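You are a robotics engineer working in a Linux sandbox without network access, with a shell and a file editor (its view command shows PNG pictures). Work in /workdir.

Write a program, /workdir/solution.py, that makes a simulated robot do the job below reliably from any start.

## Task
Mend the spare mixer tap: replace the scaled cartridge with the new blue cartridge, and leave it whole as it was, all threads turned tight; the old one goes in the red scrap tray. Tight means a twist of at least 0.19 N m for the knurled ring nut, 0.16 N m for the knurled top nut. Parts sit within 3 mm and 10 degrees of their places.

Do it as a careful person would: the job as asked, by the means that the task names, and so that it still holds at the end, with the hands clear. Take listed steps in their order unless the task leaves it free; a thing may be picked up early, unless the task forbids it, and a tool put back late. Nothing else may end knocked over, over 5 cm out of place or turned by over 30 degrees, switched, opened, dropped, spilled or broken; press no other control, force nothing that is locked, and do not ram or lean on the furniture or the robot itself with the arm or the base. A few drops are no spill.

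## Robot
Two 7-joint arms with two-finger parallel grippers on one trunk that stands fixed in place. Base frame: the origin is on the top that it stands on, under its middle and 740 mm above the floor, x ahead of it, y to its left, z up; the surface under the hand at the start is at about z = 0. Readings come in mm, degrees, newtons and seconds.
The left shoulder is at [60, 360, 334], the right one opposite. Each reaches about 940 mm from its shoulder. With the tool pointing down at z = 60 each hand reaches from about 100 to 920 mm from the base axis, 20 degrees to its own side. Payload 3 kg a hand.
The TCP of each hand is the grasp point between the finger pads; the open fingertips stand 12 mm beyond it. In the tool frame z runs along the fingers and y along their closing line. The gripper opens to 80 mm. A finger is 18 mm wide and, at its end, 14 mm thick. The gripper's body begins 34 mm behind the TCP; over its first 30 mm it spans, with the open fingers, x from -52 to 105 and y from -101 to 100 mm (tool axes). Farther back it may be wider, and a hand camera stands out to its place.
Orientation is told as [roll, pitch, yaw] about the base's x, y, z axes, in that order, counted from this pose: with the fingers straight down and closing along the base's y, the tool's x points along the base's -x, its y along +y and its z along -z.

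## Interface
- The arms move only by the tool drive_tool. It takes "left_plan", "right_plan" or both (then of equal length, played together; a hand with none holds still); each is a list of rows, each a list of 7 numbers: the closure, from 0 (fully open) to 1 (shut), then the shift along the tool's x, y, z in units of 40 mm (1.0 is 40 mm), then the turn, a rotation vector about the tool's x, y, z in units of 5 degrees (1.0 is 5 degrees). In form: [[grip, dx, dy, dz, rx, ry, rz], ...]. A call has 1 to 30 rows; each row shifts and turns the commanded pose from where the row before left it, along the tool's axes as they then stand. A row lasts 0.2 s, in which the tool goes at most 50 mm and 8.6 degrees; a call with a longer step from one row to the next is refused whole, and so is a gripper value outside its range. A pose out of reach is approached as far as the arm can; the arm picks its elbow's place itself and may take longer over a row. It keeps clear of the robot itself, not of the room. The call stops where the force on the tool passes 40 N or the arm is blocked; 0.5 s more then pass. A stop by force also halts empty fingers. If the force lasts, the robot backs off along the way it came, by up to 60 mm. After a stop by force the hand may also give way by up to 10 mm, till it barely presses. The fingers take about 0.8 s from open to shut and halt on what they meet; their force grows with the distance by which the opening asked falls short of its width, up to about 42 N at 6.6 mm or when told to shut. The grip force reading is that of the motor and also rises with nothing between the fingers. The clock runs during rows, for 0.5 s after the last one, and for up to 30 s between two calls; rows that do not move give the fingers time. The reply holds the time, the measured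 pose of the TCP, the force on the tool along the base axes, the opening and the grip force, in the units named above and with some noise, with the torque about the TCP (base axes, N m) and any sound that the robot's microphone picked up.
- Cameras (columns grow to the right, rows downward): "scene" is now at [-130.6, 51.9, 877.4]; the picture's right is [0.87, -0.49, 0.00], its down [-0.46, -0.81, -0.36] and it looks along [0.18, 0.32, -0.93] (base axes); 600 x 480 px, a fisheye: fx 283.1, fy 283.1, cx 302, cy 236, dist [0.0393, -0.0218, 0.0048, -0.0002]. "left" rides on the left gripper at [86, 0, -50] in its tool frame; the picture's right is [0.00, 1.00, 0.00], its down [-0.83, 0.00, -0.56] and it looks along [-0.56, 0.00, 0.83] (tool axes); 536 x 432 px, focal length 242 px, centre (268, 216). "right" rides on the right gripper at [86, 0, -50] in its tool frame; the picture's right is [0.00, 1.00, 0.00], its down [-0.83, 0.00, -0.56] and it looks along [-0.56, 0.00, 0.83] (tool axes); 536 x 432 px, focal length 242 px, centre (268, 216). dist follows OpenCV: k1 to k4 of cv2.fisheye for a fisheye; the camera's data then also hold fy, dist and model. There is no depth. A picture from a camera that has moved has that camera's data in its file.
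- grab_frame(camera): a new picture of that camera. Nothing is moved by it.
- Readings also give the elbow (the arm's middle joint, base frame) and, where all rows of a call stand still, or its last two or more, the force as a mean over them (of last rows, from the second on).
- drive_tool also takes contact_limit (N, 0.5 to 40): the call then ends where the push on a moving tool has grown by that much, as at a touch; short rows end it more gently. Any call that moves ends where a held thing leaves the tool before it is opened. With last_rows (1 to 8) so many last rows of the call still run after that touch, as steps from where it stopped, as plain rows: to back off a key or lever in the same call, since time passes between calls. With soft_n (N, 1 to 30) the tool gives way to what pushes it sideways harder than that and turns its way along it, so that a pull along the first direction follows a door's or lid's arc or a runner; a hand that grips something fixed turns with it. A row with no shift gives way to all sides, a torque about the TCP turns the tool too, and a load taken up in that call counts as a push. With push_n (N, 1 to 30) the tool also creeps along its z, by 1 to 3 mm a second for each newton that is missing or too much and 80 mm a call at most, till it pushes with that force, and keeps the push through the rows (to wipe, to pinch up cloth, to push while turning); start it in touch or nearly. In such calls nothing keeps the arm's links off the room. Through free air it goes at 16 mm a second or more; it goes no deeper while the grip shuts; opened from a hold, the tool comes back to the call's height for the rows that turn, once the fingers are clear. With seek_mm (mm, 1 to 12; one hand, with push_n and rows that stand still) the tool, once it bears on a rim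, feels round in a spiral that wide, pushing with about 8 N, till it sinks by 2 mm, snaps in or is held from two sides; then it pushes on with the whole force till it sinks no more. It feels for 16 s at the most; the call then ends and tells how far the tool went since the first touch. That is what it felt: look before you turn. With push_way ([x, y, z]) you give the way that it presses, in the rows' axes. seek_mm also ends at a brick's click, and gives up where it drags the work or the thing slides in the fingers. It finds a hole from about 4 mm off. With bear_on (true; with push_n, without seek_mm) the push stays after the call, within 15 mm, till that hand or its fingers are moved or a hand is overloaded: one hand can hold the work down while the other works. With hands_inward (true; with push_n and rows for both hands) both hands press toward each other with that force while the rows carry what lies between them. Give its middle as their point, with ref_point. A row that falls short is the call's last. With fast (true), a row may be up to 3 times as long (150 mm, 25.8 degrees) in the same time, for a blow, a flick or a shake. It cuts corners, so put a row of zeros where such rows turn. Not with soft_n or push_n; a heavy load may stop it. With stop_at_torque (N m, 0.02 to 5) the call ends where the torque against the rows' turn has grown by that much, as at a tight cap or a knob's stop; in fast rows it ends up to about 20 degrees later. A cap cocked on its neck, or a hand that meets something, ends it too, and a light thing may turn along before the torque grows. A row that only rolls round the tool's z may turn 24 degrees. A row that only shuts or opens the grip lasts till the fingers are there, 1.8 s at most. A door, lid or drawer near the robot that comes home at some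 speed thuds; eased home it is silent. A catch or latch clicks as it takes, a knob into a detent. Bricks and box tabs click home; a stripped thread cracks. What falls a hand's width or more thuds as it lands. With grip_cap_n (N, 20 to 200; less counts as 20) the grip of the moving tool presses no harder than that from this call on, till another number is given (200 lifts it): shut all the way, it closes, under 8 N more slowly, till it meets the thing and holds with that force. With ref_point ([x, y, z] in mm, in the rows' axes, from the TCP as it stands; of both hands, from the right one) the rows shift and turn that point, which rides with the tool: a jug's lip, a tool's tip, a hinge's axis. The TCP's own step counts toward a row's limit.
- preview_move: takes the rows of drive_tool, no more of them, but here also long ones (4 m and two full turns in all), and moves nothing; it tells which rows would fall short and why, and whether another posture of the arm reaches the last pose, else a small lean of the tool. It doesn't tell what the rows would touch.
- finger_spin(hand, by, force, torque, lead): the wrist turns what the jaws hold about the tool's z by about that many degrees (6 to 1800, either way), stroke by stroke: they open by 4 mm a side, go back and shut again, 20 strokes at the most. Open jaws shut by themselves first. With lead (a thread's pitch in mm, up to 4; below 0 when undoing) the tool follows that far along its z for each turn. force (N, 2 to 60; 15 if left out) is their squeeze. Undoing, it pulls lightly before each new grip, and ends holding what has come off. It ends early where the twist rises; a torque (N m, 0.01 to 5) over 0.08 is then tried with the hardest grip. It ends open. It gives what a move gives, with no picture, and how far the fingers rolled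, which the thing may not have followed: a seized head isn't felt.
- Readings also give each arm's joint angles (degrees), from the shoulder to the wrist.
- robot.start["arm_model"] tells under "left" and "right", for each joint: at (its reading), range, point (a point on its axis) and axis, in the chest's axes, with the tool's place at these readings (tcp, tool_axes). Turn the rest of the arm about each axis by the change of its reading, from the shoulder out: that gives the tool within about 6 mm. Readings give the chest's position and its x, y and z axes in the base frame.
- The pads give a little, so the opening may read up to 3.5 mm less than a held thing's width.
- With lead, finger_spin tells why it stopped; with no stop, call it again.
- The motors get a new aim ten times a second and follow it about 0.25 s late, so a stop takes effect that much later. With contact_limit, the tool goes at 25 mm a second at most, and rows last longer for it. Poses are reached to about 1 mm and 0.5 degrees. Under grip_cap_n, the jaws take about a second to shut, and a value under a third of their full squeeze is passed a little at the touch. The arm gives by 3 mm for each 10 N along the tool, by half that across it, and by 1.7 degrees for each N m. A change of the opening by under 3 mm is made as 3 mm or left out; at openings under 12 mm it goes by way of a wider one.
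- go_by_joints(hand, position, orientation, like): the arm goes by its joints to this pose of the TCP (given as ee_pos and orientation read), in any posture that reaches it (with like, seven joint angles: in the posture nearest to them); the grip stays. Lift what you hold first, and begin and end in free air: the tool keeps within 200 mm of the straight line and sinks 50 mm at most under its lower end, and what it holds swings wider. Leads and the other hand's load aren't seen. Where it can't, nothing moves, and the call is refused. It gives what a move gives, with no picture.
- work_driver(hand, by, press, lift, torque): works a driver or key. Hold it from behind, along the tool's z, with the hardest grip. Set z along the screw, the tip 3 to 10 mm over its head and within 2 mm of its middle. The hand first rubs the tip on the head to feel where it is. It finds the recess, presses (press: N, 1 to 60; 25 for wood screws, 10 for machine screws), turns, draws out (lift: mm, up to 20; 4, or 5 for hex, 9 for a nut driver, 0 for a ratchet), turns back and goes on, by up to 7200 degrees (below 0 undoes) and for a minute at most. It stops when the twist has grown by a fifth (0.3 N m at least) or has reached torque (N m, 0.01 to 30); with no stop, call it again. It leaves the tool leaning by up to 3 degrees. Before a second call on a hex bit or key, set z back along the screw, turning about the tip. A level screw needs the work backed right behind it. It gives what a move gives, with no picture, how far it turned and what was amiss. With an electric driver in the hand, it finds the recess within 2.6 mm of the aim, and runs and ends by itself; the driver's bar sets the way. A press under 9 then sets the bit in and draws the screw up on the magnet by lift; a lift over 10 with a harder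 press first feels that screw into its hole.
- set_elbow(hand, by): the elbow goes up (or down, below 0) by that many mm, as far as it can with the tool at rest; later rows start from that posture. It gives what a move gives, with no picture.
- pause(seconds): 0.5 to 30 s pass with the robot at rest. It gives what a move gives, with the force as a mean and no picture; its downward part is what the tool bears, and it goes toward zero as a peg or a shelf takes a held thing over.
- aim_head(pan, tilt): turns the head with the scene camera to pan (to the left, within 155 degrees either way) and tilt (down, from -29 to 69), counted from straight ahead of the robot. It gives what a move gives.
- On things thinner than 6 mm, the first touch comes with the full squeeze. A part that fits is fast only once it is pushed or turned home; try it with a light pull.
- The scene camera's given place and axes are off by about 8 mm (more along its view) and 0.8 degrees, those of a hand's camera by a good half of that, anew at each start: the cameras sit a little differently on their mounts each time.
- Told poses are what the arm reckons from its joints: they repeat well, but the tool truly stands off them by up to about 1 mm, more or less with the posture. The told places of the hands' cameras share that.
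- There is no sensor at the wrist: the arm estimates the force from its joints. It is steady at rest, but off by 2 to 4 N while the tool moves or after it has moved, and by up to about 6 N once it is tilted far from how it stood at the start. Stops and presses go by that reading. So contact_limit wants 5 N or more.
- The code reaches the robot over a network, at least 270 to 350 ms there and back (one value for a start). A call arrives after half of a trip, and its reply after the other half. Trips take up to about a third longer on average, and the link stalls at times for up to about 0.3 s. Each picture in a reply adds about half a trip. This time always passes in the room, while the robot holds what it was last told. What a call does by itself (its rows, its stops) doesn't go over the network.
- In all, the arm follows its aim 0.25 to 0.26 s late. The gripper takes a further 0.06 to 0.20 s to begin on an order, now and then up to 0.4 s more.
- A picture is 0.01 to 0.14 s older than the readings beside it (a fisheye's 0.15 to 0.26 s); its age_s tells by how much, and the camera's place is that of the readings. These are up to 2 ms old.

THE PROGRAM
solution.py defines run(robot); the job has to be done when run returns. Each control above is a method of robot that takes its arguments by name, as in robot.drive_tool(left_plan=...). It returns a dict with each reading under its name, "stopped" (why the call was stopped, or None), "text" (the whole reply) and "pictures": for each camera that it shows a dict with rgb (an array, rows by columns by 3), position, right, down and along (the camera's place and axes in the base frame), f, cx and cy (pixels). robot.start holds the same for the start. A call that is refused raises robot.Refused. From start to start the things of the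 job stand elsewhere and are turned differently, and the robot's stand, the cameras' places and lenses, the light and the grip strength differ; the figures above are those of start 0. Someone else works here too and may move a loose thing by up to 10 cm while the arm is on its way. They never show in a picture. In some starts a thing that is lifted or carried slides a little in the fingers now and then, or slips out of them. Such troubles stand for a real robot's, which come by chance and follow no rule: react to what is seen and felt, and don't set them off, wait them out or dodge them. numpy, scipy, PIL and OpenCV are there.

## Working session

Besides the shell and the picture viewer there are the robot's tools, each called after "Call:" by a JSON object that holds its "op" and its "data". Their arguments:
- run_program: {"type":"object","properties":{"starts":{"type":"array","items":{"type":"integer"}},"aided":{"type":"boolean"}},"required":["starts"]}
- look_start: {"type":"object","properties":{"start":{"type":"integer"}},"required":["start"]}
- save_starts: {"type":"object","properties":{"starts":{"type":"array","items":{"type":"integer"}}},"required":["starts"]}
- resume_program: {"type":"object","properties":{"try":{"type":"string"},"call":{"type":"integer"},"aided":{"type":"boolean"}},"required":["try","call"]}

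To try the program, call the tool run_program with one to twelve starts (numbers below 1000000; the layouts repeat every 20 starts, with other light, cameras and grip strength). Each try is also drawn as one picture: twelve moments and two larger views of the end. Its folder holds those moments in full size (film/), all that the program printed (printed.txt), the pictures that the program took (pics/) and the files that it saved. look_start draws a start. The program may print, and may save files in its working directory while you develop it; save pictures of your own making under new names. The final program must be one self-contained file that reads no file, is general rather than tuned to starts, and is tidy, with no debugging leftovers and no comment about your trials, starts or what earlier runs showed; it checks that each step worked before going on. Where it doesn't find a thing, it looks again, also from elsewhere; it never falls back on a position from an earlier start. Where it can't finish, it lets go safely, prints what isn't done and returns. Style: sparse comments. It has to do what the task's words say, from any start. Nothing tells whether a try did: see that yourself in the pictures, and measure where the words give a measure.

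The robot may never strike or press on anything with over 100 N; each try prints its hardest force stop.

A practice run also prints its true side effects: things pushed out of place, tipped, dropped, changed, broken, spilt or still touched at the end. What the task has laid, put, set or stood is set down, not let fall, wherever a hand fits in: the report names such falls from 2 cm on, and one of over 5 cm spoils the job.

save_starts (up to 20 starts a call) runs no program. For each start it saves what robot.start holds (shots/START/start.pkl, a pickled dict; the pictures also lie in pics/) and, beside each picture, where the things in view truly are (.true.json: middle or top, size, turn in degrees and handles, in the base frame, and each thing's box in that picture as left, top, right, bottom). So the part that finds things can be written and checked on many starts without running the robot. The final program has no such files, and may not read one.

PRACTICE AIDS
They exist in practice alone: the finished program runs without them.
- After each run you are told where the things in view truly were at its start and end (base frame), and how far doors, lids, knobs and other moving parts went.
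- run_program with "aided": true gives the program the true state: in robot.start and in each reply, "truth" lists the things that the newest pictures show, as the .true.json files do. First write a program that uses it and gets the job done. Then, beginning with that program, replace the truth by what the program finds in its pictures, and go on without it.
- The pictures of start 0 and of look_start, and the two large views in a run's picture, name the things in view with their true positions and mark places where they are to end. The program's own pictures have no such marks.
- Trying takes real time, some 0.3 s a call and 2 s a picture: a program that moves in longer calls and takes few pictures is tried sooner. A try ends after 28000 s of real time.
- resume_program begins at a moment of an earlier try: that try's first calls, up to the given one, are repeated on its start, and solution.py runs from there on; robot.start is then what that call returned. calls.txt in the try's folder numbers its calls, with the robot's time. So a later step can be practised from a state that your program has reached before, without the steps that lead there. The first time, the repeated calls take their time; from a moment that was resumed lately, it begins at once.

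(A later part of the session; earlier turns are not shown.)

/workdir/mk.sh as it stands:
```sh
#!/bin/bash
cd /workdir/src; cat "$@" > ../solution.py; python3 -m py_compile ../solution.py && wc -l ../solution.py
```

Call:
{"op": "run_program", "data": {"starts": [212,213,214,215,216,217,218,219,220,221,222,223], "aided": false}}

```text
start 212: the program ran to its end; ended at 928 s after 505 calls; force stops 0; side effects: none; picture: runs/055_start212/film.png
truly, at the start (base frame, mm): blue cartridge middle [126.0, 199.0, 36.0], turned -144.0 degrees; loose chrome lever middle [282.0, 85.0, 125.0], turned -90.0 degrees; chrome dome middle [282.0, 45.0, 103.0], turned -90.0 degrees; knurled top nut middle [282.0, 45.0, 141.0], turned -90.0 degrees; mend scrap top [254.0, 230.0, 4.0], turned 167.0 degrees; vent tube middle [462.0, -93.0, 51.0], turned 90.0 degrees; vent tube middle [462.0, -155.0, 51.0], turned 90.0 degrees; vent tube middle [462.0, -217.0, 51.0], turned 90.0 degrees; green baby bottle middle [357.0, -100.0, 55.0], turned -70.0 degrees; tap leaflet middle [609.0, 141.0, 133.0], turned -93.0 degrees; vent stand middle [462.0, -155.0, 23.0], turned -90.0 degrees; yellow baby bottle middle [357.0, -183.0, 55.0], turned -50.0 degrees; yellow hood middle [247.0, -93.0, 23.0], turned 90.0 degrees
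truly, at the end (base frame, mm): loose chrome lever middle [282.0, 84.0, 125.0], turned -91.0 degrees; scaled cartridge middle [254.0, 226.0, 40.0], turned -29.0 degrees; red scrap tray middle [254.0, 230.0, 13.0], turned 167.0 degrees; yellow hood middle [247.0, -93.0, 23.0], turned 90.0 degrees; coffee pot ring middle [172.0, 610.0, 6.0], turned 90.0 degrees; pan support middle [347.0, 600.0, 22.0], turned -70.0 degrees
The tap is mended.

start 213: the program ran to its end; ended at 972 s after 536 calls; force stops 0; side effects: none; picture: runs/055_start213/film.png
truly, at the start (base frame, mm): loose chrome lever middle [282.0, 385.0, 125.0], turned -90.0 degrees; chrome dome middle [282.0, 345.0, 103.0], turned -90.0 degrees; knurled top nut middle [282.0, 345.0, 141.0], turned -90.0 degrees; mend scrap top [282.0, 585.0, 4.0], turned -90.0 degrees; tap leaflet middle [512.0, 494.0, 133.0], turned -75.0 degrees; vent tube middle [462.0, 83.0, 51.0], turned 90.0 degrees; vent tube middle [462.0, 145.0, 51.0], turned 90.0 degrees; baby bottle leaflet middle [631.0, -105.0, 133.0], turned -90.0 degrees; vent tube middle [462.0, 207.0, 51.0], turned 90.0 degrees; red scrap tray middle [282.0, 585.0, 13.0], turned -90.0 degrees; vent stand middle [462.0, 145.0, 23.0], turned -90.0 degrees; yellow baby bottle middle [357.0, 117.0, 55.0], turned -50.0 degrees; green baby bottle middle [357.0, 200.0, 55.0], turned -70.0 degrees; bottle holder middle [357.0, -105.0, 16.0], turned -90.0 degrees
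truly, at the end (base frame, mm): loose chrome lever middle [283.0, 384.0, 125.0], turned -91.0 degrees; chrome dome middle [282.0, 345.0, 103.0], turned -90.0 degrees; knurled top nut middle [282.0, 345.0, 141.0], turned 131.0 degrees; scaled cartridge middle [282.0, 585.0, 40.0], turned -38.0 degrees; red scrap tray middle [282.0, 585.0, 13.0], turned -90.0 degrees; coffee pot ring middle [172.0, 910.0, 6.0], turned 90.0 degrees; pan support middle [347.0, 900.0, 22.0], turned -70.0 degrees; tap leaflet middle [512.0, 494.0, 133.0], turned -75.0 degrees; baby bottle leaflet middle [631.0, -105.0, 133.0], turned -90.0 degrees; pink baby bottle middle [357.0, -330.0, 55.0], turned -90.0 degrees; bottle holder middle [357.0, -105.0, 16.0], turned -90.0 degrees; vent tube middle [462.0, 83.0, 51.0], turned 90.0 degrees
The tap is mended.

start 214: the program ran to its end; ended at 916 s after 523 calls; force stops 0; side effects: none; picture: runs/055_start214/film.png
truly, at the start (base frame, mm): blue cartridge middle [178.0, 169.0, 36.0], turned -108.0 degrees; loose chrome lever middle [282.0, 85.0, 125.0], turned -90.0 degrees; chrome dome middle [282.0, 45.0, 103.0], turned -90.0 degrees; knurled top nut middle [282.0, 45.0, 141.0], turned -90.0 degrees; mend scrap top [282.0, 285.0, 4.0], turned -90.0 degrees; vent tube middle [462.0, -93.0, 51.0], turned 90.0 degrees; vent tube middle [462.0, -155.0, 51.0], turned 90.0 degrees; vent tube middle [462.0, -217.0, 51.0], turned 90.0 degrees; vent stand middle [462.0, -155.0, 23.0], turned -90.0 degrees; green baby bottle middle [357.0, -100.0, 55.0], turned -70.0 degrees; tap leaflet middle [559.0, 195.0, 133.0], turned -106.0 degrees; yellow baby bottle middle [357.0, -183.0, 55.0], turned -50.0 degrees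; pan support middle [347.0, 600.0, 22.0], turned -70.0 degrees
truly, at the end (base frame, mm): loose chrome lever middle [283.0, 84.0, 125.0], turned -91.0 degrees; chrome dome middle [282.0, 45.0, 103.0], turned -100.0 degrees; knurled top nut middle [282.0, 45.0, 141.0], turned 127.0 degrees; scaled cartridge middle [279.0, 282.0, 40.0], turned -83.0 degrees; mend scrap top [282.0, 285.0, 4.0], turned -90.0 degrees; red scrap tray middle [282.0, 285.0, 13.0], turned -90.0 degrees; tap leaflet middle [559.0, 195.0, 133.0], turned -106.0 degrees; pan support middle [347.0, 600.0, 22.0], turned -70.0 degrees; vent tube middle [462.0, -93.0, 51.0], turned 90.0 degrees; green baby bottle middle [357.0, -100.0, 55.0], turned -70.0 degrees; yellow hood middle [247.0, -93.0, 23.0], turned 90.0 degrees; coffee pot ring middle [172.0, 610.0, 6.0], turned 90.0 degrees
The tap is mended.

start 215: the program ran to its end; ended at 868 s after 523 calls; force stops 0; side effects: none; picture: runs/055_start215/film.png
truly, at the start (base frame, mm): blue cartridge middle [332.0, 225.0, 36.0], turned -28.0 degrees; loose chrome lever middle [282.0, 135.0, 125.0], turned -90.0 degrees; chrome dome middle [282.0, 95.0, 103.0], turned -90.0 degrees; knurled top nut middle [282.0, 95.0, 141.0], turned -90.0 degrees; mend scrap top [282.0, 335.0, 4.0], turned -90.0 degrees; vent tube middle [462.0, -43.0, 51.0], turned 90.0 degrees; vent tube middle [462.0, -105.0, 51.0], turned 90.0 degrees; tap leaflet middle [613.0, 122.0, 133.0], turned -90.0 degrees; vent tube middle [462.0, -167.0, 51.0], turned 90.0 degrees; green baby bottle middle [357.0, -50.0, 55.0], turned -70.0 degrees; vent stand middle [462.0, -105.0, 23.0], turned -90.0 degrees; yellow baby bottle middle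 [357.0, -133.0, 55.0], turned -50.0 degrees; pan support middle [347.0, 650.0, 22.0], turned -70.0 degrees; yellow hood middle [247.0, -43.0, 23.0], turned 90.0 degrees; pink collar middle [247.0, -121.0, 10.0], turned 90.0 degrees
truly, at the end (base frame, mm): loose chrome lever middle [282.0, 134.0, 125.0], turned -91.0 degrees; chrome dome middle [282.0, 95.0, 103.0], turned -90.0 degrees; knurled top nut middle [282.0, 95.0, 141.0], turned 126.0 degrees; scaled cartridge middle [281.0, 331.0, 40.0], turned -89.0 degrees; mend scrap top [282.0, 335.0, 4.0], turned -90.0 degrees; red scrap tray middle [282.0, 335.0, 13.0], turned -90.0 degrees; pan support middle [347.0, 650.0, 22.0], turned -70.0 degrees; tap leaflet middle [613.0, 122.0, 133.0], turned -90.0 degrees; coffee pot ring middle [172.0, 660.0, 6.0], turned 90.0 degrees
The ring nut slipped out of the fingers.
The tap is mended.

start 216: the program ran to its end; ended at 1123 s after 623 calls; force stops 0; side effects: none; picture: runs/055_start216/film.png
truly, at the start (base frame, mm): blue cartridge middle [380.0, -20.0, 36.0], turned -36.0 degrees; loose chrome lever middle [282.0, 85.0, 125.0], turned -90.0 degrees; chrome dome middle [282.0, 45.0, 103.0], turned -90.0 degrees; knurled top nut middle [282.0, 45.0, 141.0], turned -90.0 degrees; mend scrap top [151.0, 208.0, 4.0], turned 8.0 degrees; tap leaflet middle [534.0, 196.0, 133.0], turned -90.0 degrees; vent tube middle [462.0, -155.0, 51.0], turned 90.0 degrees; vent tube middle [462.0, -217.0, 51.0], turned 90.0 degrees; vent tube middle [462.0, -93.0, 51.0], turned 90.0 degrees; baby bottle leaflet middle [631.0, -405.0, 133.0], turned -90.0 degrees; vent stand middle [462.0, -155.0, 23.0], turned -90.0 degrees; pan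 support middle [347.0, 600.0, 22.0], turned -70.0 degrees; red scrap tray middle [151.0, 208.0, 13.0], turned 8.0 degrees
truly, at the end (base frame, mm): blue cartridge middle [280.0, 45.0, 107.0], turned -90.0 degrees; loose chrome lever middle [283.0, 84.0, 125.0], turned -91.0 degrees; knurled ring nut middle [282.0, 45.0, 100.0], turned -117.0 degrees; chrome dome middle [282.0, 45.0, 103.0], turned -91.0 degrees; knurled top nut middle [282.0, 45.0, 141.0], turned -39.0 degrees; scaled cartridge middle [153.0, 205.0, 40.0], turned -26.0 degrees; red scrap tray middle [151.0, 208.0, 13.0], turned 8.0 degrees; yellow hood middle [247.0, -93.0, 23.0], turned 90.0 degrees; green baby bottle middle [357.0, -100.0, 55.0], turned -70.0 degrees; pink collar middle [247.0, -171.0, 10.0], turned 90.0 degrees; yellow baby bottle middle [357.0, -183.0, 55.0], turned -50.0 degrees; vent tube middle [462.0, -93.0, 51.0], turned 90.0 degrees; tap leaflet middle [534.0, 196.0, 133.0], turned -90.0 degrees; teat middle [247.0, -249.0, 19.0], turned 90.0 degrees
The old cartridge slipped out of the fingers.
The tap is mended.

start 217: the program ran to its end; ended at 889 s after 492 calls; force stops 0; side effects: none; picture: runs/055_start217/film.png
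truly, at the start (base frame, mm): blue cartridge middle [162.0, 236.0, 36.0], turned -117.0 degrees; loose chrome lever middle [282.0, 85.0, 125.0], turned -90.0 degrees; chrome dome middle [282.0, 45.0, 103.0], turned -90.0 degrees; knurled top nut middle [282.0, 45.0, 141.0], turned -90.0 degrees; mend scrap top [282.0, 285.0, 4.0], turned -90.0 degrees; vent tube middle [462.0, -93.0, 51.0], turned 90.0 degrees; tap leaflet middle [532.0, 187.0, 133.0], turned -100.0 degrees; vent tube middle [462.0, -155.0, 51.0], turned 90.0 degrees; pan support middle [347.0, 600.0, 22.0], turned -70.0 degrees; vent tube middle [462.0, -217.0, 51.0], turned 90.0 degrees; vent stand middle [462.0, -155.0, 23.0], turned -90.0 degrees; green baby bottle middle [357.0, -100.0, 55.0], turned -70.0 degrees; red scrap tray middle [282.0, 285.0, 13.0], turned -90.0 degrees
truly, at the end (base frame, mm): loose chrome lever middle [283.0, 84.0, 125.0], turned -92.0 degrees; chrome dome middle [282.0, 45.0, 103.0], turned -90.0 degrees; knurled top nut middle [282.0, 45.0, 141.0], turned 128.0 degrees; scaled cartridge middle [279.0, 281.0, 40.0], turned -83.0 degrees; mend scrap top [282.0, 285.0, 4.0], turned -90.0 degrees; tap leaflet middle [532.0, 187.0, 133.0], turned -100.0 degrees; red scrap tray middle [282.0, 285.0, 13.0], turned -90.0 degrees; pan support middle [347.0, 600.0, 22.0], turned -70.0 degrees; vent tube middle [462.0, -93.0, 51.0], turned 90.0 degrees; green baby bottle middle [357.0, -100.0, 55.0], turned -70.0 degrees; yellow hood middle [247.0, -93.0, 23.0], turned 90.0 degrees; coffee pot ring middle [172.0, 610.0, 6.0], turned 90.0 degrees
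The tap is mended.

start 218: the program ran to its end; ended at 864 s after 493 calls; force stops 0; side effects: none; picture: runs/055_start218/film.png
truly, at the start (base frame, mm): blue cartridge middle [228.0, 262.0, 36.0], turned -125.0 degrees; loose chrome lever middle [232.0, 35.0, 125.0], turned -90.0 degrees; chrome dome middle [232.0, -5.0, 103.0], turned -90.0 degrees; knurled top nut middle [232.0, -5.0, 141.0], turned -90.0 degrees; mend scrap top [212.0, 157.0, 4.0], turned -4.0 degrees; tap leaflet middle [562.0, 29.0, 133.0], turned -88.0 degrees; vent tube middle [412.0, -143.0, 51.0], turned 90.0 degrees; pan support middle [297.0, 550.0, 22.0], turned -70.0 degrees; vent tube middle [412.0, -205.0, 51.0], turned 90.0 degrees; vent tube middle [412.0, -267.0, 51.0], turned 90.0 degrees; green baby bottle middle [307.0, -150.0, 55.0], turned -70.0 degrees; vent stand middle [412.0, -205.0, 23.0], turned -90.0 degrees
truly, at the end (base frame, mm): loose chrome lever middle [232.0, 34.0, 125.0], turned -90.0 degrees; chrome dome middle [232.0, -5.0, 103.0], turned -90.0 degrees; knurled top nut middle [232.0, -5.0, 141.0], turned 128.0 degrees; scaled cartridge middle [186.0, 172.0, 40.0], turned -49.0 degrees; mend scrap top [212.0, 157.0, 4.0], turned -4.0 degrees; red scrap tray middle [212.0, 157.0, 13.0], turned -4.0 degrees; tap leaflet middle [562.0, 29.0, 133.0], turned -88.0 degrees; pan support middle [297.0, 550.0, 22.0], turned -70.0 degrees; green baby bottle middle [307.0, -150.0, 55.0], turned -70.0 degrees; yellow hood middle [197.0, -143.0, 23.0], turned 90.0 degrees; coffee pot ring middle [122.0, 560.0, 6.0], turned 90.0 degrees; vent tube middle [412.0, -143.0, 51.0], turned 90.0 degrees
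The tap is mended.

start 219: the program ran to its end; ended at 873 s after 486 calls; force stops 0; side effects: none; picture: runs/055_start219/film.png
truly, at the start (base frame, mm): blue cartridge middle [126.0, 201.0, 36.0], turned 10.0 degrees; loose chrome lever middle [282.0, 85.0, 125.0], turned -90.0 degrees; chrome dome middle [282.0, 45.0, 103.0], turned -90.0 degrees; knurled top nut middle [282.0, 45.0, 141.0], turned -90.0 degrees; mend scrap top [282.0, 285.0, 4.0], turned -90.0 degrees; vent tube middle [462.0, -93.0, 51.0], turned 90.0 degrees; vent tube middle [462.0, -155.0, 51.0], turned 90.0 degrees; green baby bottle middle [357.0, -100.0, 55.0], turned -70.0 degrees; tap leaflet middle [558.0, 229.0, 133.0], turned -88.0 degrees; vent tube middle [462.0, -217.0, 51.0], turned 90.0 degrees; vent stand middle [462.0, -155.0, 23.0], turned -90.0 degrees; red scrap tray middle [282.0, 285.0, 13.0], turned -90.0 degrees; yellow baby bottle middle [357.0, -183.0, 55.0], turned -50.0 degrees; yellow hood middle [247.0, -93.0, 23.0], turned 90.0 degrees
truly, at the end (base frame, mm): loose chrome lever middle [282.0, 84.0, 125.0], turned -90.0 degrees; chrome dome middle [282.0, 45.0, 103.0], turned -96.0 degrees; knurled top nut middle [282.0, 45.0, 141.0], turned 129.0 degrees; scaled cartridge middle [280.0, 282.0, 40.0], turned -81.0 degrees; mend scrap top [282.0, 285.0, 4.0], turned -90.0 degrees; red scrap tray middle [282.0, 285.0, 13.0], turned -90.0 degrees; tap leaflet middle [558.0, 229.0, 133.0], turned -88.0 degrees; pan support middle [347.0, 600.0, 22.0], turned -70.0 degrees; vent tube middle [462.0, -93.0, 51.0], turned 90.0 degrees; green baby bottle middle [357.0, -100.0, 55.0], turned -70.0 degrees; yellow hood middle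 [247.0, -93.0, 23.0], turned 90.0 degrees; coffee pot ring middle [172.0, 610.0, 6.0], turned 90.0 degrees
The tap is mended.

start 220: the program ran to its end; ended at 840 s after 494 calls; force stops 0; side effects: none; picture: runs/055_start220/film.png
truly, at the start (base frame, mm): blue cartridge middle [309.0, 180.0, 36.0], turned 177.0 degrees; loose chrome lever middle [232.0, 35.0, 125.0], turned -90.0 degrees; chrome dome middle [232.0, -5.0, 103.0], turned -90.0 degrees; knurled top nut middle [232.0, -5.0, 141.0], turned -90.0 degrees; mend scrap top [88.0, 142.0, 4.0], turned 17.0 degrees; tap leaflet middle [520.0, 120.0, 133.0], turned -94.0 degrees; vent tube middle [412.0, -143.0, 51.0], turned 90.0 degrees; vent tube middle [412.0, -205.0, 51.0], turned 90.0 degrees; vent tube middle [412.0, -267.0, 51.0], turned 90.0 degrees; vent stand middle [412.0, -205.0, 23.0], turned -90.0 degrees; green baby bottle middle [307.0, -150.0, 55.0], turned -70.0 degrees; yellow baby bottle middle [307.0, -233.0, 55.0], turned -50.0 degrees; pan support middle [297.0, 550.0, 22.0], turned -70.0 degrees
truly, at the end (base frame, mm): loose chrome lever middle [231.0, 35.0, 123.0], turned -88.0 degrees; chrome dome middle [232.0, -5.0, 103.0], turned -89.0 degrees; knurled top nut middle [264.0, 111.0, 8.0], turned -160.0 degrees; scaled cartridge middle [89.0, 140.0, 40.0], turned -51.0 degrees; mend scrap top [88.0, 142.0, 4.0], turned 17.0 degrees; red scrap tray middle [88.0, 142.0, 13.0], turned 17.0 degrees; yellow hood middle [197.0, -143.0, 23.0], turned 90.0 degrees; tap leaflet middle [520.0, 120.0, 133.0], turned -94.0 degrees; pink collar middle [197.0, -221.0, 10.0], turned 90.0 degrees
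The top nut slipped out of the fingers.
Stopped: the top nut lies where it cannot be taken. Not done: fitting the top nut; setting the lever straight; seeing the old cartridge into the tray

start 221: the program ran to its end; ended at 836 s after 475 calls; force stops 0; side effects: none; picture: runs/055_start221/film.png
truly, at the start (base frame, mm): blue cartridge middle [155.0, 164.0, 36.0], turned 70.0 degrees; loose chrome lever middle [282.0, 85.0, 125.0], turned -90.0 degrees; chrome dome middle [282.0, 45.0, 103.0], turned -90.0 degrees; knurled top nut middle [282.0, 45.0, 141.0], turned -90.0 degrees; mend scrap top [282.0, 285.0, 4.0], turned -90.0 degrees; vent tube middle [462.0, -93.0, 51.0], turned 90.0 degrees; tap leaflet middle [528.0, 230.0, 133.0], turned -97.0 degrees; vent tube middle [462.0, -155.0, 51.0], turned 90.0 degrees; green baby bottle middle [357.0, -100.0, 55.0], turned -70.0 degrees; vent tube middle [462.0, -217.0, 51.0], turned 90.0 degrees; vent stand middle [462.0, -155.0, 23.0], turned -90.0 degrees; pan support middle [347.0, 600.0, 22.0], turned -70.0 degrees; red scrap tray middle [282.0, 285.0, 13.0], turned -90.0 degrees; yellow baby bottle middle [357.0, -183.0, 55.0], turned -50.0 degrees; yellow hood middle [247.0, -93.0, 23.0], turned 90.0 degrees
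truly, at the end (base frame, mm): loose chrome lever middle [283.0, 84.0, 125.0], turned -91.0 degrees; chrome dome middle [282.0, 45.0, 103.0], turned -90.0 degrees; knurled top nut middle [282.0, 45.0, 141.0], turned 125.0 degrees; scaled cartridge middle [280.0, 282.0, 40.0], turned -83.0 degrees; mend scrap top [282.0, 285.0, 4.0], turned -90.0 degrees; tap leaflet middle [528.0, 230.0, 133.0], turned -97.0 degrees; red scrap tray middle [282.0, 285.0, 13.0], turned -90.0 degrees; pan support middle [347.0, 600.0, 22.0], turned -70.0 degrees; vent tube middle [462.0, -93.0, 51.0], turned 90.0 degrees; green baby bottle middle [357.0, -100.0, 55.0], turned -70.0 degrees; yellow hood middle [247.0, -93.0, 23.0], turned 90.0 degrees; coffee pot ring middle [172.0, 610.0, 6.0], turned 90.0 degrees
The tap is mended.

start 222: the program ran to its end; ended at 988 s after 539 calls; force stops 0; side effects: none; picture: runs/055_start222/film.png
truly, at the start (base frame, mm): loose chrome lever middle [282.0, 385.0, 125.0], turned -90.0 degrees; chrome dome middle [282.0, 345.0, 103.0], turned -90.0 degrees; knurled top nut middle [282.0, 345.0, 141.0], turned -90.0 degrees; baby bottle leaflet middle [631.0, -105.0, 133.0], turned -90.0 degrees; tap leaflet middle [628.0, 493.0, 133.0], turned -90.0 degrees; vent tube middle [462.0, 83.0, 51.0], turned 90.0 degrees; vent tube middle [462.0, 145.0, 51.0], turned 90.0 degrees; vent tube middle [462.0, 207.0, 51.0], turned 90.0 degrees; red scrap tray middle [282.0, 585.0, 13.0], turned -90.0 degrees; vent stand middle [462.0, 145.0, 23.0], turned -90.0 degrees; yellow baby bottle middle [357.0, 117.0, 55.0], turned -50.0 degrees; green baby bottle middle [357.0, 200.0, 55.0], turned -70.0 degrees; bottle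 holder middle [357.0, -105.0, 16.0], turned -90.0 degrees
truly, at the end (base frame, mm): loose chrome lever middle [282.0, 384.0, 125.0], turned -90.0 degrees; chrome dome middle [282.0, 345.0, 103.0], turned -89.0 degrees; knurled top nut middle [282.0, 345.0, 141.0], turned 129.0 degrees; scaled cartridge middle [279.0, 583.0, 40.0], turned -37.0 degrees; red scrap tray middle [282.0, 585.0, 13.0], turned -90.0 degrees; coffee pot ring middle [172.0, 910.0, 6.0], turned 90.0 degrees; pan support middle [347.0, 900.0, 22.0], turned -70.0 degrees; baby bottle leaflet middle [631.0, -105.0, 133.0], turned -90.0 degrees; pink baby bottle middle [357.0, -330.0, 55.0], turned -90.0 degrees; bottle holder middle [357.0, -105.0, 16.0], turned -90.0 degrees; vent tube middle [462.0, 83.0, 51.0], turned 90.0 degrees
The tap is mended.

start 223: the program ran to its end; ended at 910 s after 504 calls; force stops 0; side effects: none; picture: runs/055_start223/film.png
truly, at the start (base frame, mm): blue cartridge middle [389.0, -26.0, 36.0], turned -111.0 degrees; loose chrome lever middle [282.0, 85.0, 125.0], turned -90.0 degrees; chrome dome middle [282.0, 45.0, 103.0], turned -90.0 degrees; knurled top nut middle [282.0, 45.0, 141.0], turned -90.0 degrees; mend scrap top [282.0, 285.0, 4.0], turned -90.0 degrees; vent tube middle [462.0, -93.0, 51.0], turned 90.0 degrees; vent tube middle [462.0, -155.0, 51.0], turned 90.0 degrees; vent tube middle [462.0, -217.0, 51.0], turned 90.0 degrees; vent stand middle [462.0, -155.0, 23.0], turned -90.0 degrees; tap leaflet middle [559.0, 237.0, 133.0], turned -83.0 degrees; green baby bottle middle [357.0, -100.0, 55.0], turned -70.0 degrees; yellow baby bottle middle [357.0, -183.0, 55.0], turned -50.0 degrees;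 red scrap tray middle [282.0, 285.0, 13.0], turned -90.0 degrees; baby bottle leaflet middle [631.0, -405.0, 133.0], turned -90.0 degrees
truly, at the end (base frame, mm): loose chrome lever middle [282.0, 84.0, 125.0], turned -91.0 degrees; chrome dome middle [282.0, 45.0, 103.0], turned -90.0 degrees; knurled top nut middle [282.0, 45.0, 141.0], turned 128.0 degrees; scaled cartridge middle [281.0, 288.0, 40.0], turned -83.0 degrees; mend scrap top [282.0, 285.0, 4.0], turned -90.0 degrees; red scrap tray middle [282.0, 285.0, 13.0], turned -90.0 degrees; tap leaflet middle [559.0, 237.0, 133.0], turned -83.0 degrees; pan support middle [347.0, 600.0, 22.0], turned -70.0 degrees; vent tube middle [462.0, -93.0, 51.0], turned 90.0 degrees; green baby bottle middle [357.0, -100.0, 55.0], turned -70.0 degrees; yellow hood middle [247.0, -93.0, 23.0], turned 90.0 degrees; coffee pot ring middle [172.0, 610.0, 6.0], turned 90.0 degrees
The tap is mended.
```

```bash
cd /workdir && cp solution.py old/solution_e22.py && rm -rf old/src_e22 && cp -r src old/src_e22; ls runs/055_start220 runs/055_start220/pics | head -120; cat runs/055_start220/printed.txt; tail -60 runs/055_start220/calls.txt | cut -c1-220
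```

```text
runs/055_start220:
calls.txt
film
film.png
pics
printed.txt
solution.py

runs/055_start220/pics:
000_left.json
000_left.png
000_right.json
000_right.png
000_scene.json
000_scene.png
003_right.json
003_right.png
007_right.json
007_right.png
011_left.json
011_left.png
014_left.json
014_left.png
018_left.json
018_left.png
021_left.json
021_left.png
025_left.json
025_left.png
028_left.json
028_left.png
032_left.json
032_left.png
035_left.json
035_left.png
042_right.json
042_right.png
045_right.json
045_right.png
049_right.json
049_right.png
052_right.json
052_right.png
058_right.json
058_right.png
061_right.json
061_right.png
065_right.json
065_right.png
068_right.json
068_right.png
149_right.json
149_right.png
173_right.json
173_right.png
194_right.json
194_right.png
234_right.json
234_right.png
252_right.json
252_right.png
259_right.json
259_right.png
265_right.json
265_right.png
272_right.json
272_right.png
280_right.json
280_right.png
307_right.json
307_right.png
373_right.json
373_right.png
406_right.json
406_right.png
438_right.json
438_right.png
444_right.json
444_right.png
451_right.json
451_right.png
476_right.json
476_right.png
483_right.json
483_right.png
489_right.json
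489_right.png
495_right.json
495_right.png
501_right.json
501_right.png
508_right.json
508_right.png
515_right.json
515_right.png
521_right.json
521_right.png
528_right.json
528_right.png
533_right.json
533_right.png
539_right.json
539_right.png
544_right.json
544_right.png
The top nut slipped out of the fingers.
Stopped: the top nut lies where it cannot be taken. Not done: fitting the top nut; setting the lever straight; seeing the old cartridge into the tray
435 774.6 s drive_tool
436 775.7 s drive_tool
437 776.8 s drive_tool
438 777.1 s grab_frame
439 778.5 s drive_tool
440 779.0 s preview_move
441 779.5 s preview_move
442 782.1 s drive_tool
443 783.2 s drive_tool
444 783.5 s grab_frame
445 785.6 s drive_tool
446 786.0 s preview_move
447 786.4 s preview_move
448 789.5 s drive_tool
449 790.5 s drive_tool
450 790.9 s grab_frame
451 793.2 s drive_tool
452 793.6 s preview_move
453 793.9 s preview_move
454 796.5 s drive_tool
455 797.6 s drive_tool
456 798.7 s drive_tool
457 799.0 s grab_frame
458 801.3 s drive_tool
459 801.7 s preview_move
460 802.1 s preview_move
461 806.2 s drive_tool
462 807.3 s drive_tool
463 807.6 s grab_frame
464 810.1 s drive_tool
465 810.4 s preview_move
466 810.8 s preview_move
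467 813.3 s drive_tool
468 814.4 s drive_tool
469 814.8 s grab_frame
470 816.2 s drive_tool
471 816.6 s preview_move
472 817.0 s preview_move
473 818.6 s drive_tool
474 819.7 s drive_tool
475 820.8 s drive_tool
476 821.2 s grab_frame
477 821.7 s preview_move
478 822.1 s preview_move
479 823.7 s drive_tool
480 824.8 s drive_tool
481 825.2 s grab_frame
482 826.7 s drive_tool
483 827.0 s preview_move
484 827.4 s preview_move
485 829.1 s drive_tool
486 830.1 s drive_tool
487 830.5 s grab_frame
488 831.0 s preview_move
489 831.4 s preview_move
490 834.0 s drive_tool
491 835.1 s drive_tool
492 835.5 s grab_frame
493 837.5 s drive_tool
494 839.5 s drive_tool
```

View /workdir/runs/055_start220/film.png

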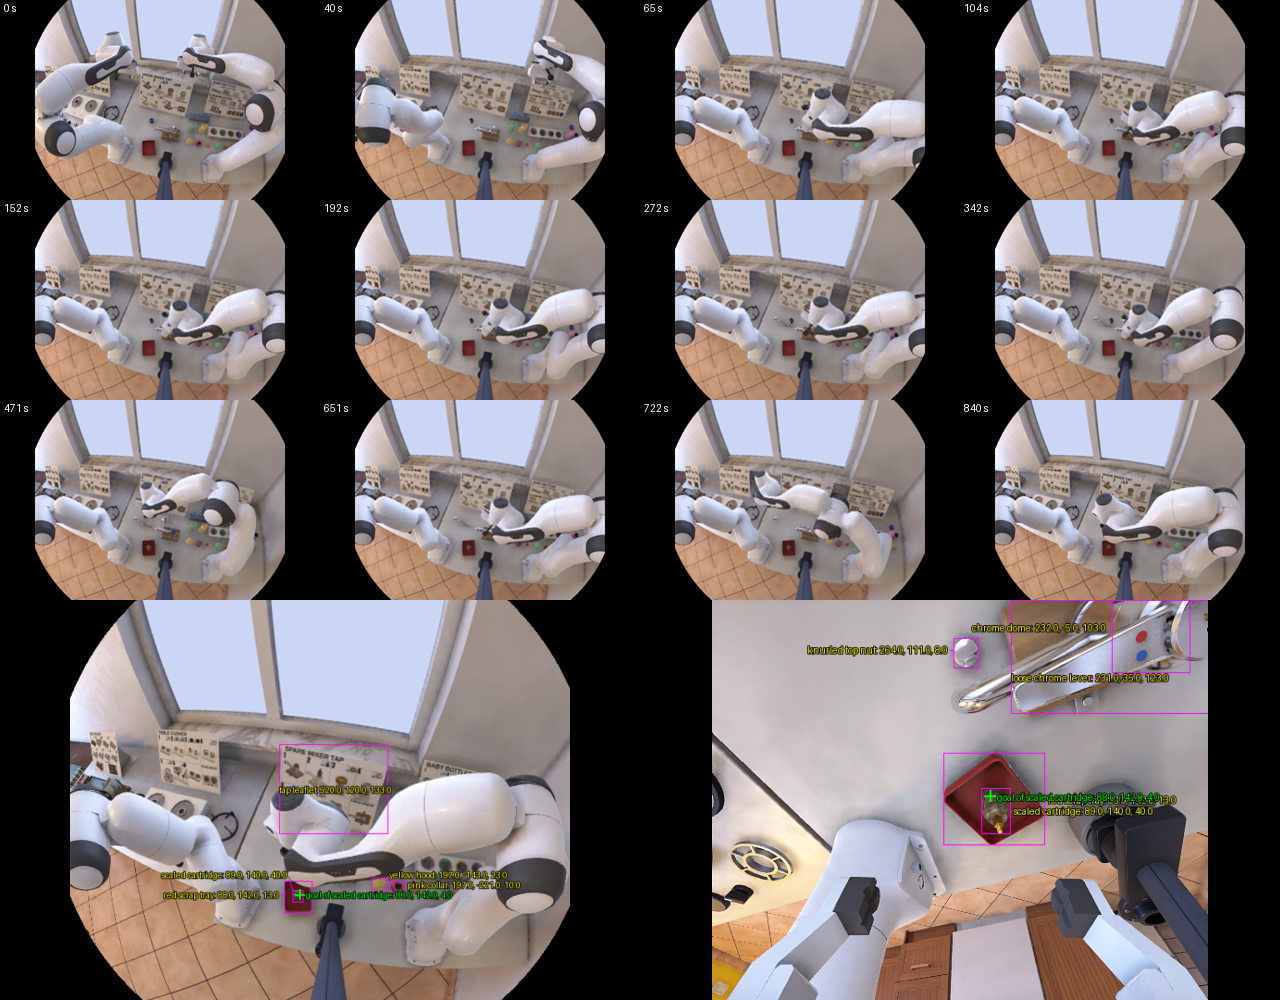

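View /workdir/runs/055_start216/film.png

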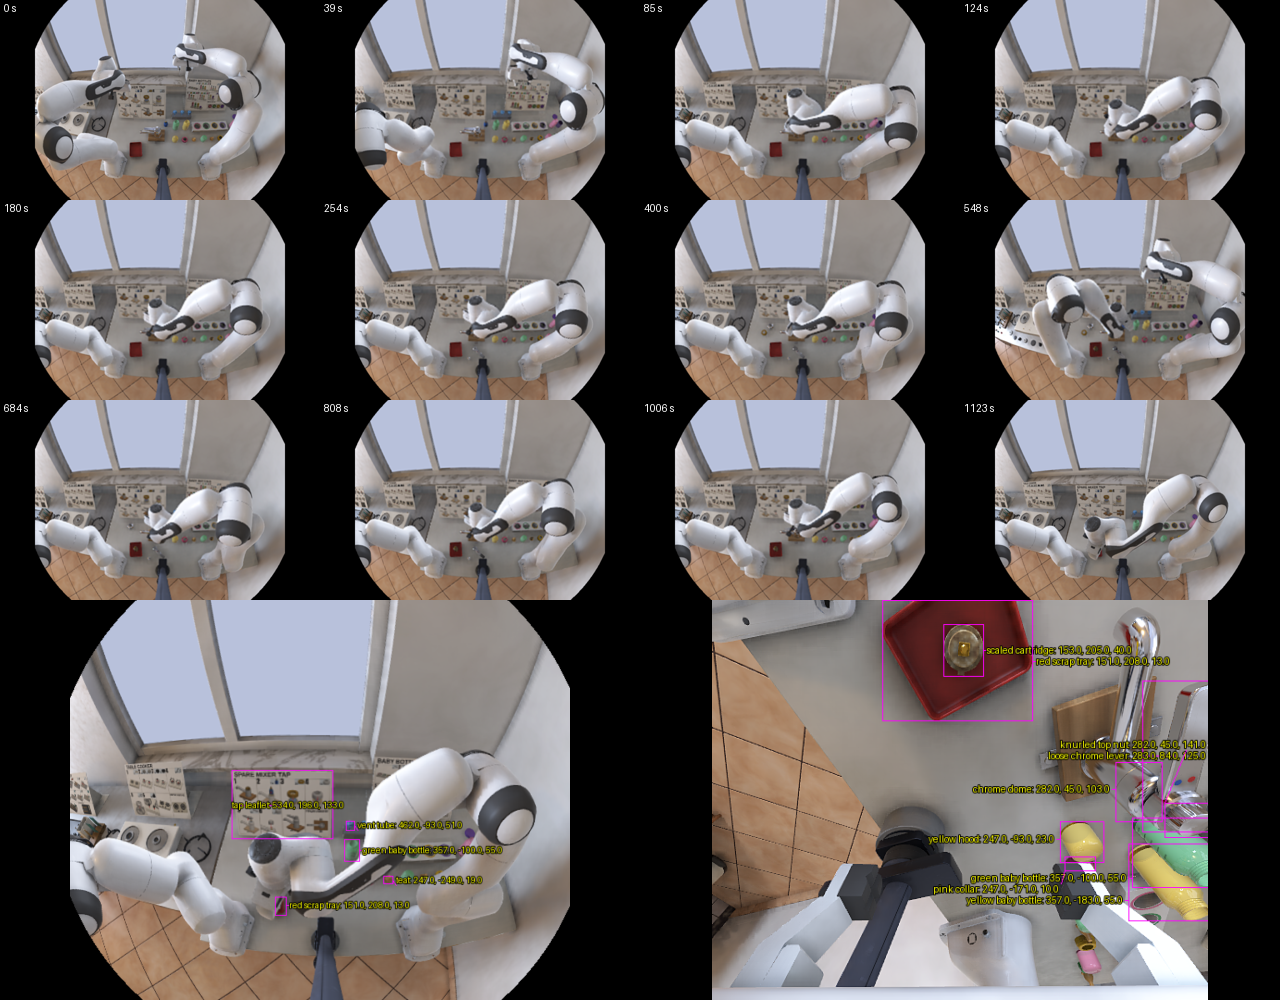

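```bash
cd /workdir && wc -l src/*.py && cat b.sh && grep -n "cannot be taken" -r src/ && cat src/p5*.py
```

```text
     8 src/dev0.py
    38 src/dev1.py
    39 src/dev2.py
   300 src/p1_arm.py
    97 src/p2_view.py
   276 src/p3_find.py
   124 src/p4_bench.py
   108 src/p5_parts.py
  1051 src/p6_job.py
    38 src/x1.py
    38 src/x10.py
    32 src/x11.py
    24 src/x12.py
    21 src/x13.py
    25 src/x2.py
     9 src/x3.py
    10 src/x4.py
    51 src/x5.py
    42 src/x6.py
    34 src/x7.py
    35 src/x8.py
    38 src/x9.py
  2438 total
#!/bin/bash
cd /workdir; ./mk.sh $(cd src; ls p[0-9]*.py) "$@"
src/p6_job.py:569:        raise Failed(f"the {part.name} lies where it cannot be taken")


def dotted(views, pose):
    """Whether the lever shows the red dot and the blue one that its top bears."""
    patch = np.mgrid[26:37, 1:9, 10:11].reshape(3, -1).T
    red, blue = placed([patch * [1, -1, 1], patch], pose)
    warmth = [[view.sample(view.tint, view.project(dot)) @ [1, 0, -1] for dot in (red, blue)] for view in views]
    return max(warm.max() - cold.min() for warm, cold in warmth) > 0.6


CARTRIDGE = [drum(17.3, 0, 33), drum(12.5, 33, 46)]
CARTRIDGE_TOP = [drum(17.3, 33, 33), drum(12.5, 33, 46)]
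ROUND, NEAR = tuple(np.arange(0, 180, 7.5)), tuple(np.arange(-37.5, 38, 7.5))

# A way to hold a part: how high and how wide, how far from its middle, and at which turns of the hand against it.
# In a skewed hold the jaws turn the part square as they shut.
Hold = namedtuple("Hold", "grip width shift turns skewed", defaults=(0, ROUND, False))
# A hand that comes to a part under the spout goes down so far back from it, and in and out level.
Grasp = namedtuple("Grasp", "arm yaw lean back play", defaults=(0, 16))


class Part:
    """A part of the tap. Heights in the tap are those of its foot; the others count from its foot.

    rims: the circles (radius, height) that show on it; hollow: the radius of the opening in its foot;
    holds: for each way that it may lie, its usual hold and the spare ones; entry: where it starts to go onto the tap;
    rest: where it then comes to lie; seat: where it is home; probe: the opening with which the fingertips feel its top."""

    def __init__(self, name, rims, height, hollow, holds, entry, rest, seat, probe, extra=()):
        self.name, self.height, self.holds = name, height, holds
        self.entry, self.rest, self.seat, self.probe = entry, rest, seat, probe
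        self.form = rims, hollow, list(extra)
        self.pose = self.grasp = self.pitch = None
        self.sure = self.fallen = self.hidden = False
        self.lie(0)
        self.held(0, 0)
        self.hang, self.raised, self.shunned, self.tried = self.grip, 0.0, [], []

    @property
    def grip(self):
        return self.hold.grip

    @property
    def width(self):
        return self.hold.width

    @property
    def usual(self):
        return self.holds[self.pitch][0]

    def lie(self, pitch):
        """Take the shape that it has upright (0), on its side (90) or upside down (180)."""
        if pitch == self.pitch:
            return
        rims, hollow, extra = self.form
        radius, shoulder = rims[0][0], rims[1][1]
        self.pitch, self.hold = pitch, self.holds[pitch][0]
        self.axes, self.foot = {0: (np.eye(3), np.zeros(3)), 90: (rot(Y * 90), Z * radius - X * shoulder / 2),
                                180: (rot(X * 180), Z * self.height)}[pitch]

        def laid(pieces):
            return [piece @ self.axes.T + self.foot for piece in pieces]

        self.pieces = laid([drum(radius, 0, rims[-1][1]), drum(7, 0, self.height)] + extra)
        self.points = np.concatenate([np.linspace(piece.mean(0), piece[::len(piece) // 25 + 1], 5).reshape(-1, 3) for piece in self.pieces])
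        self.skin, self.spindle = laid([drum(0.85 * radius, shoulder, shoulder), drum(2, 52, 68)])
        if pitch == 90:
            self.flats = self.outline = laid(CARTRIDGE + [drum(4.8, 46, 61)])
        else:
            rims = [rims[1], rims[0], (hollow, 0)] + rims[2:] if pitch else rims
            self.flats = laid([drum(r, z, z) for r, z in rims])
            self.outline = laid([drum(radius, 0, shoulder)]) + self.flats[1:]

    def spot(self, yaw, facing=0.0):
        """The way from its origin to the TCP of a hand that takes it at this yaw."""
        return heading(yaw if self.hold.turns is ROUND else facing) * self.hold.shift + Z * self.grip

    def target(self, yaw):
        return self.pose[:3] + self.spot(yaw, self.pose[3])

    def gape(self, yaw, play):
        """How wide the fingers open to come down on it at this yaw, with so much play."""
        skew = np.radians(abs(wrap(yaw - self.pose[3], 180))) if self.hold.skewed and self.pose is not None else 0
        return min(self.width / np.cos(skew) + 18 * np.tan(skew) + play, 80)

    def held(self, turn, lean):
        """Take it as held by a hand that came turned and leant so against it."""
        turn -= wrap(turn, 180) * self.hold.skewed
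        self.turn = tool(turn, lean).T
        self.offset = self.turn @ -self.spot(turn)

    def carried(self, points=None):
        """Its points, or others that go with it, in the axes of the tool that holds it."""
        return (self.points if points is None else points) @ self.turn.T + self.offset


def round_holds(grip, width):
    return {pitch: [Hold(z, width, shift) for shift in (0, 6, -6)] for pitch, z in ((0, grip), (180, max(grip, 17)))}


BAR_HOLDS = [Hold(14, 20, shift, NEAR, True) for shift in (45, 70)]
LEVER_HOLDS = {0: [Hold(14.5, 37.4, 0, NEAR)] + BAR_HOLDS, 180: [Hold(14, 20.4, 45, (0,))] + BAR_HOLDS}
CARTRIDGE_HOLDS = {0: [Hold(49, 24.8), Hold(62, 9.5), Hold(73, 6)],
                   90: [Hold(17.3, 34.6, 0, (0,)), Hold(17.3, 34.6, -8, (0,)), Hold(35.5, 46, 6.5, (90,)), Hold(17.3, 34.6, 0, NEAR, True)]}


def cartridge(name):
    return Part(name, [(17.3, 0), (17.3, 33), (12.5, 46)], 72, 0, CARTRIDGE_HOLDS, 101, 71, 71, 0)
```

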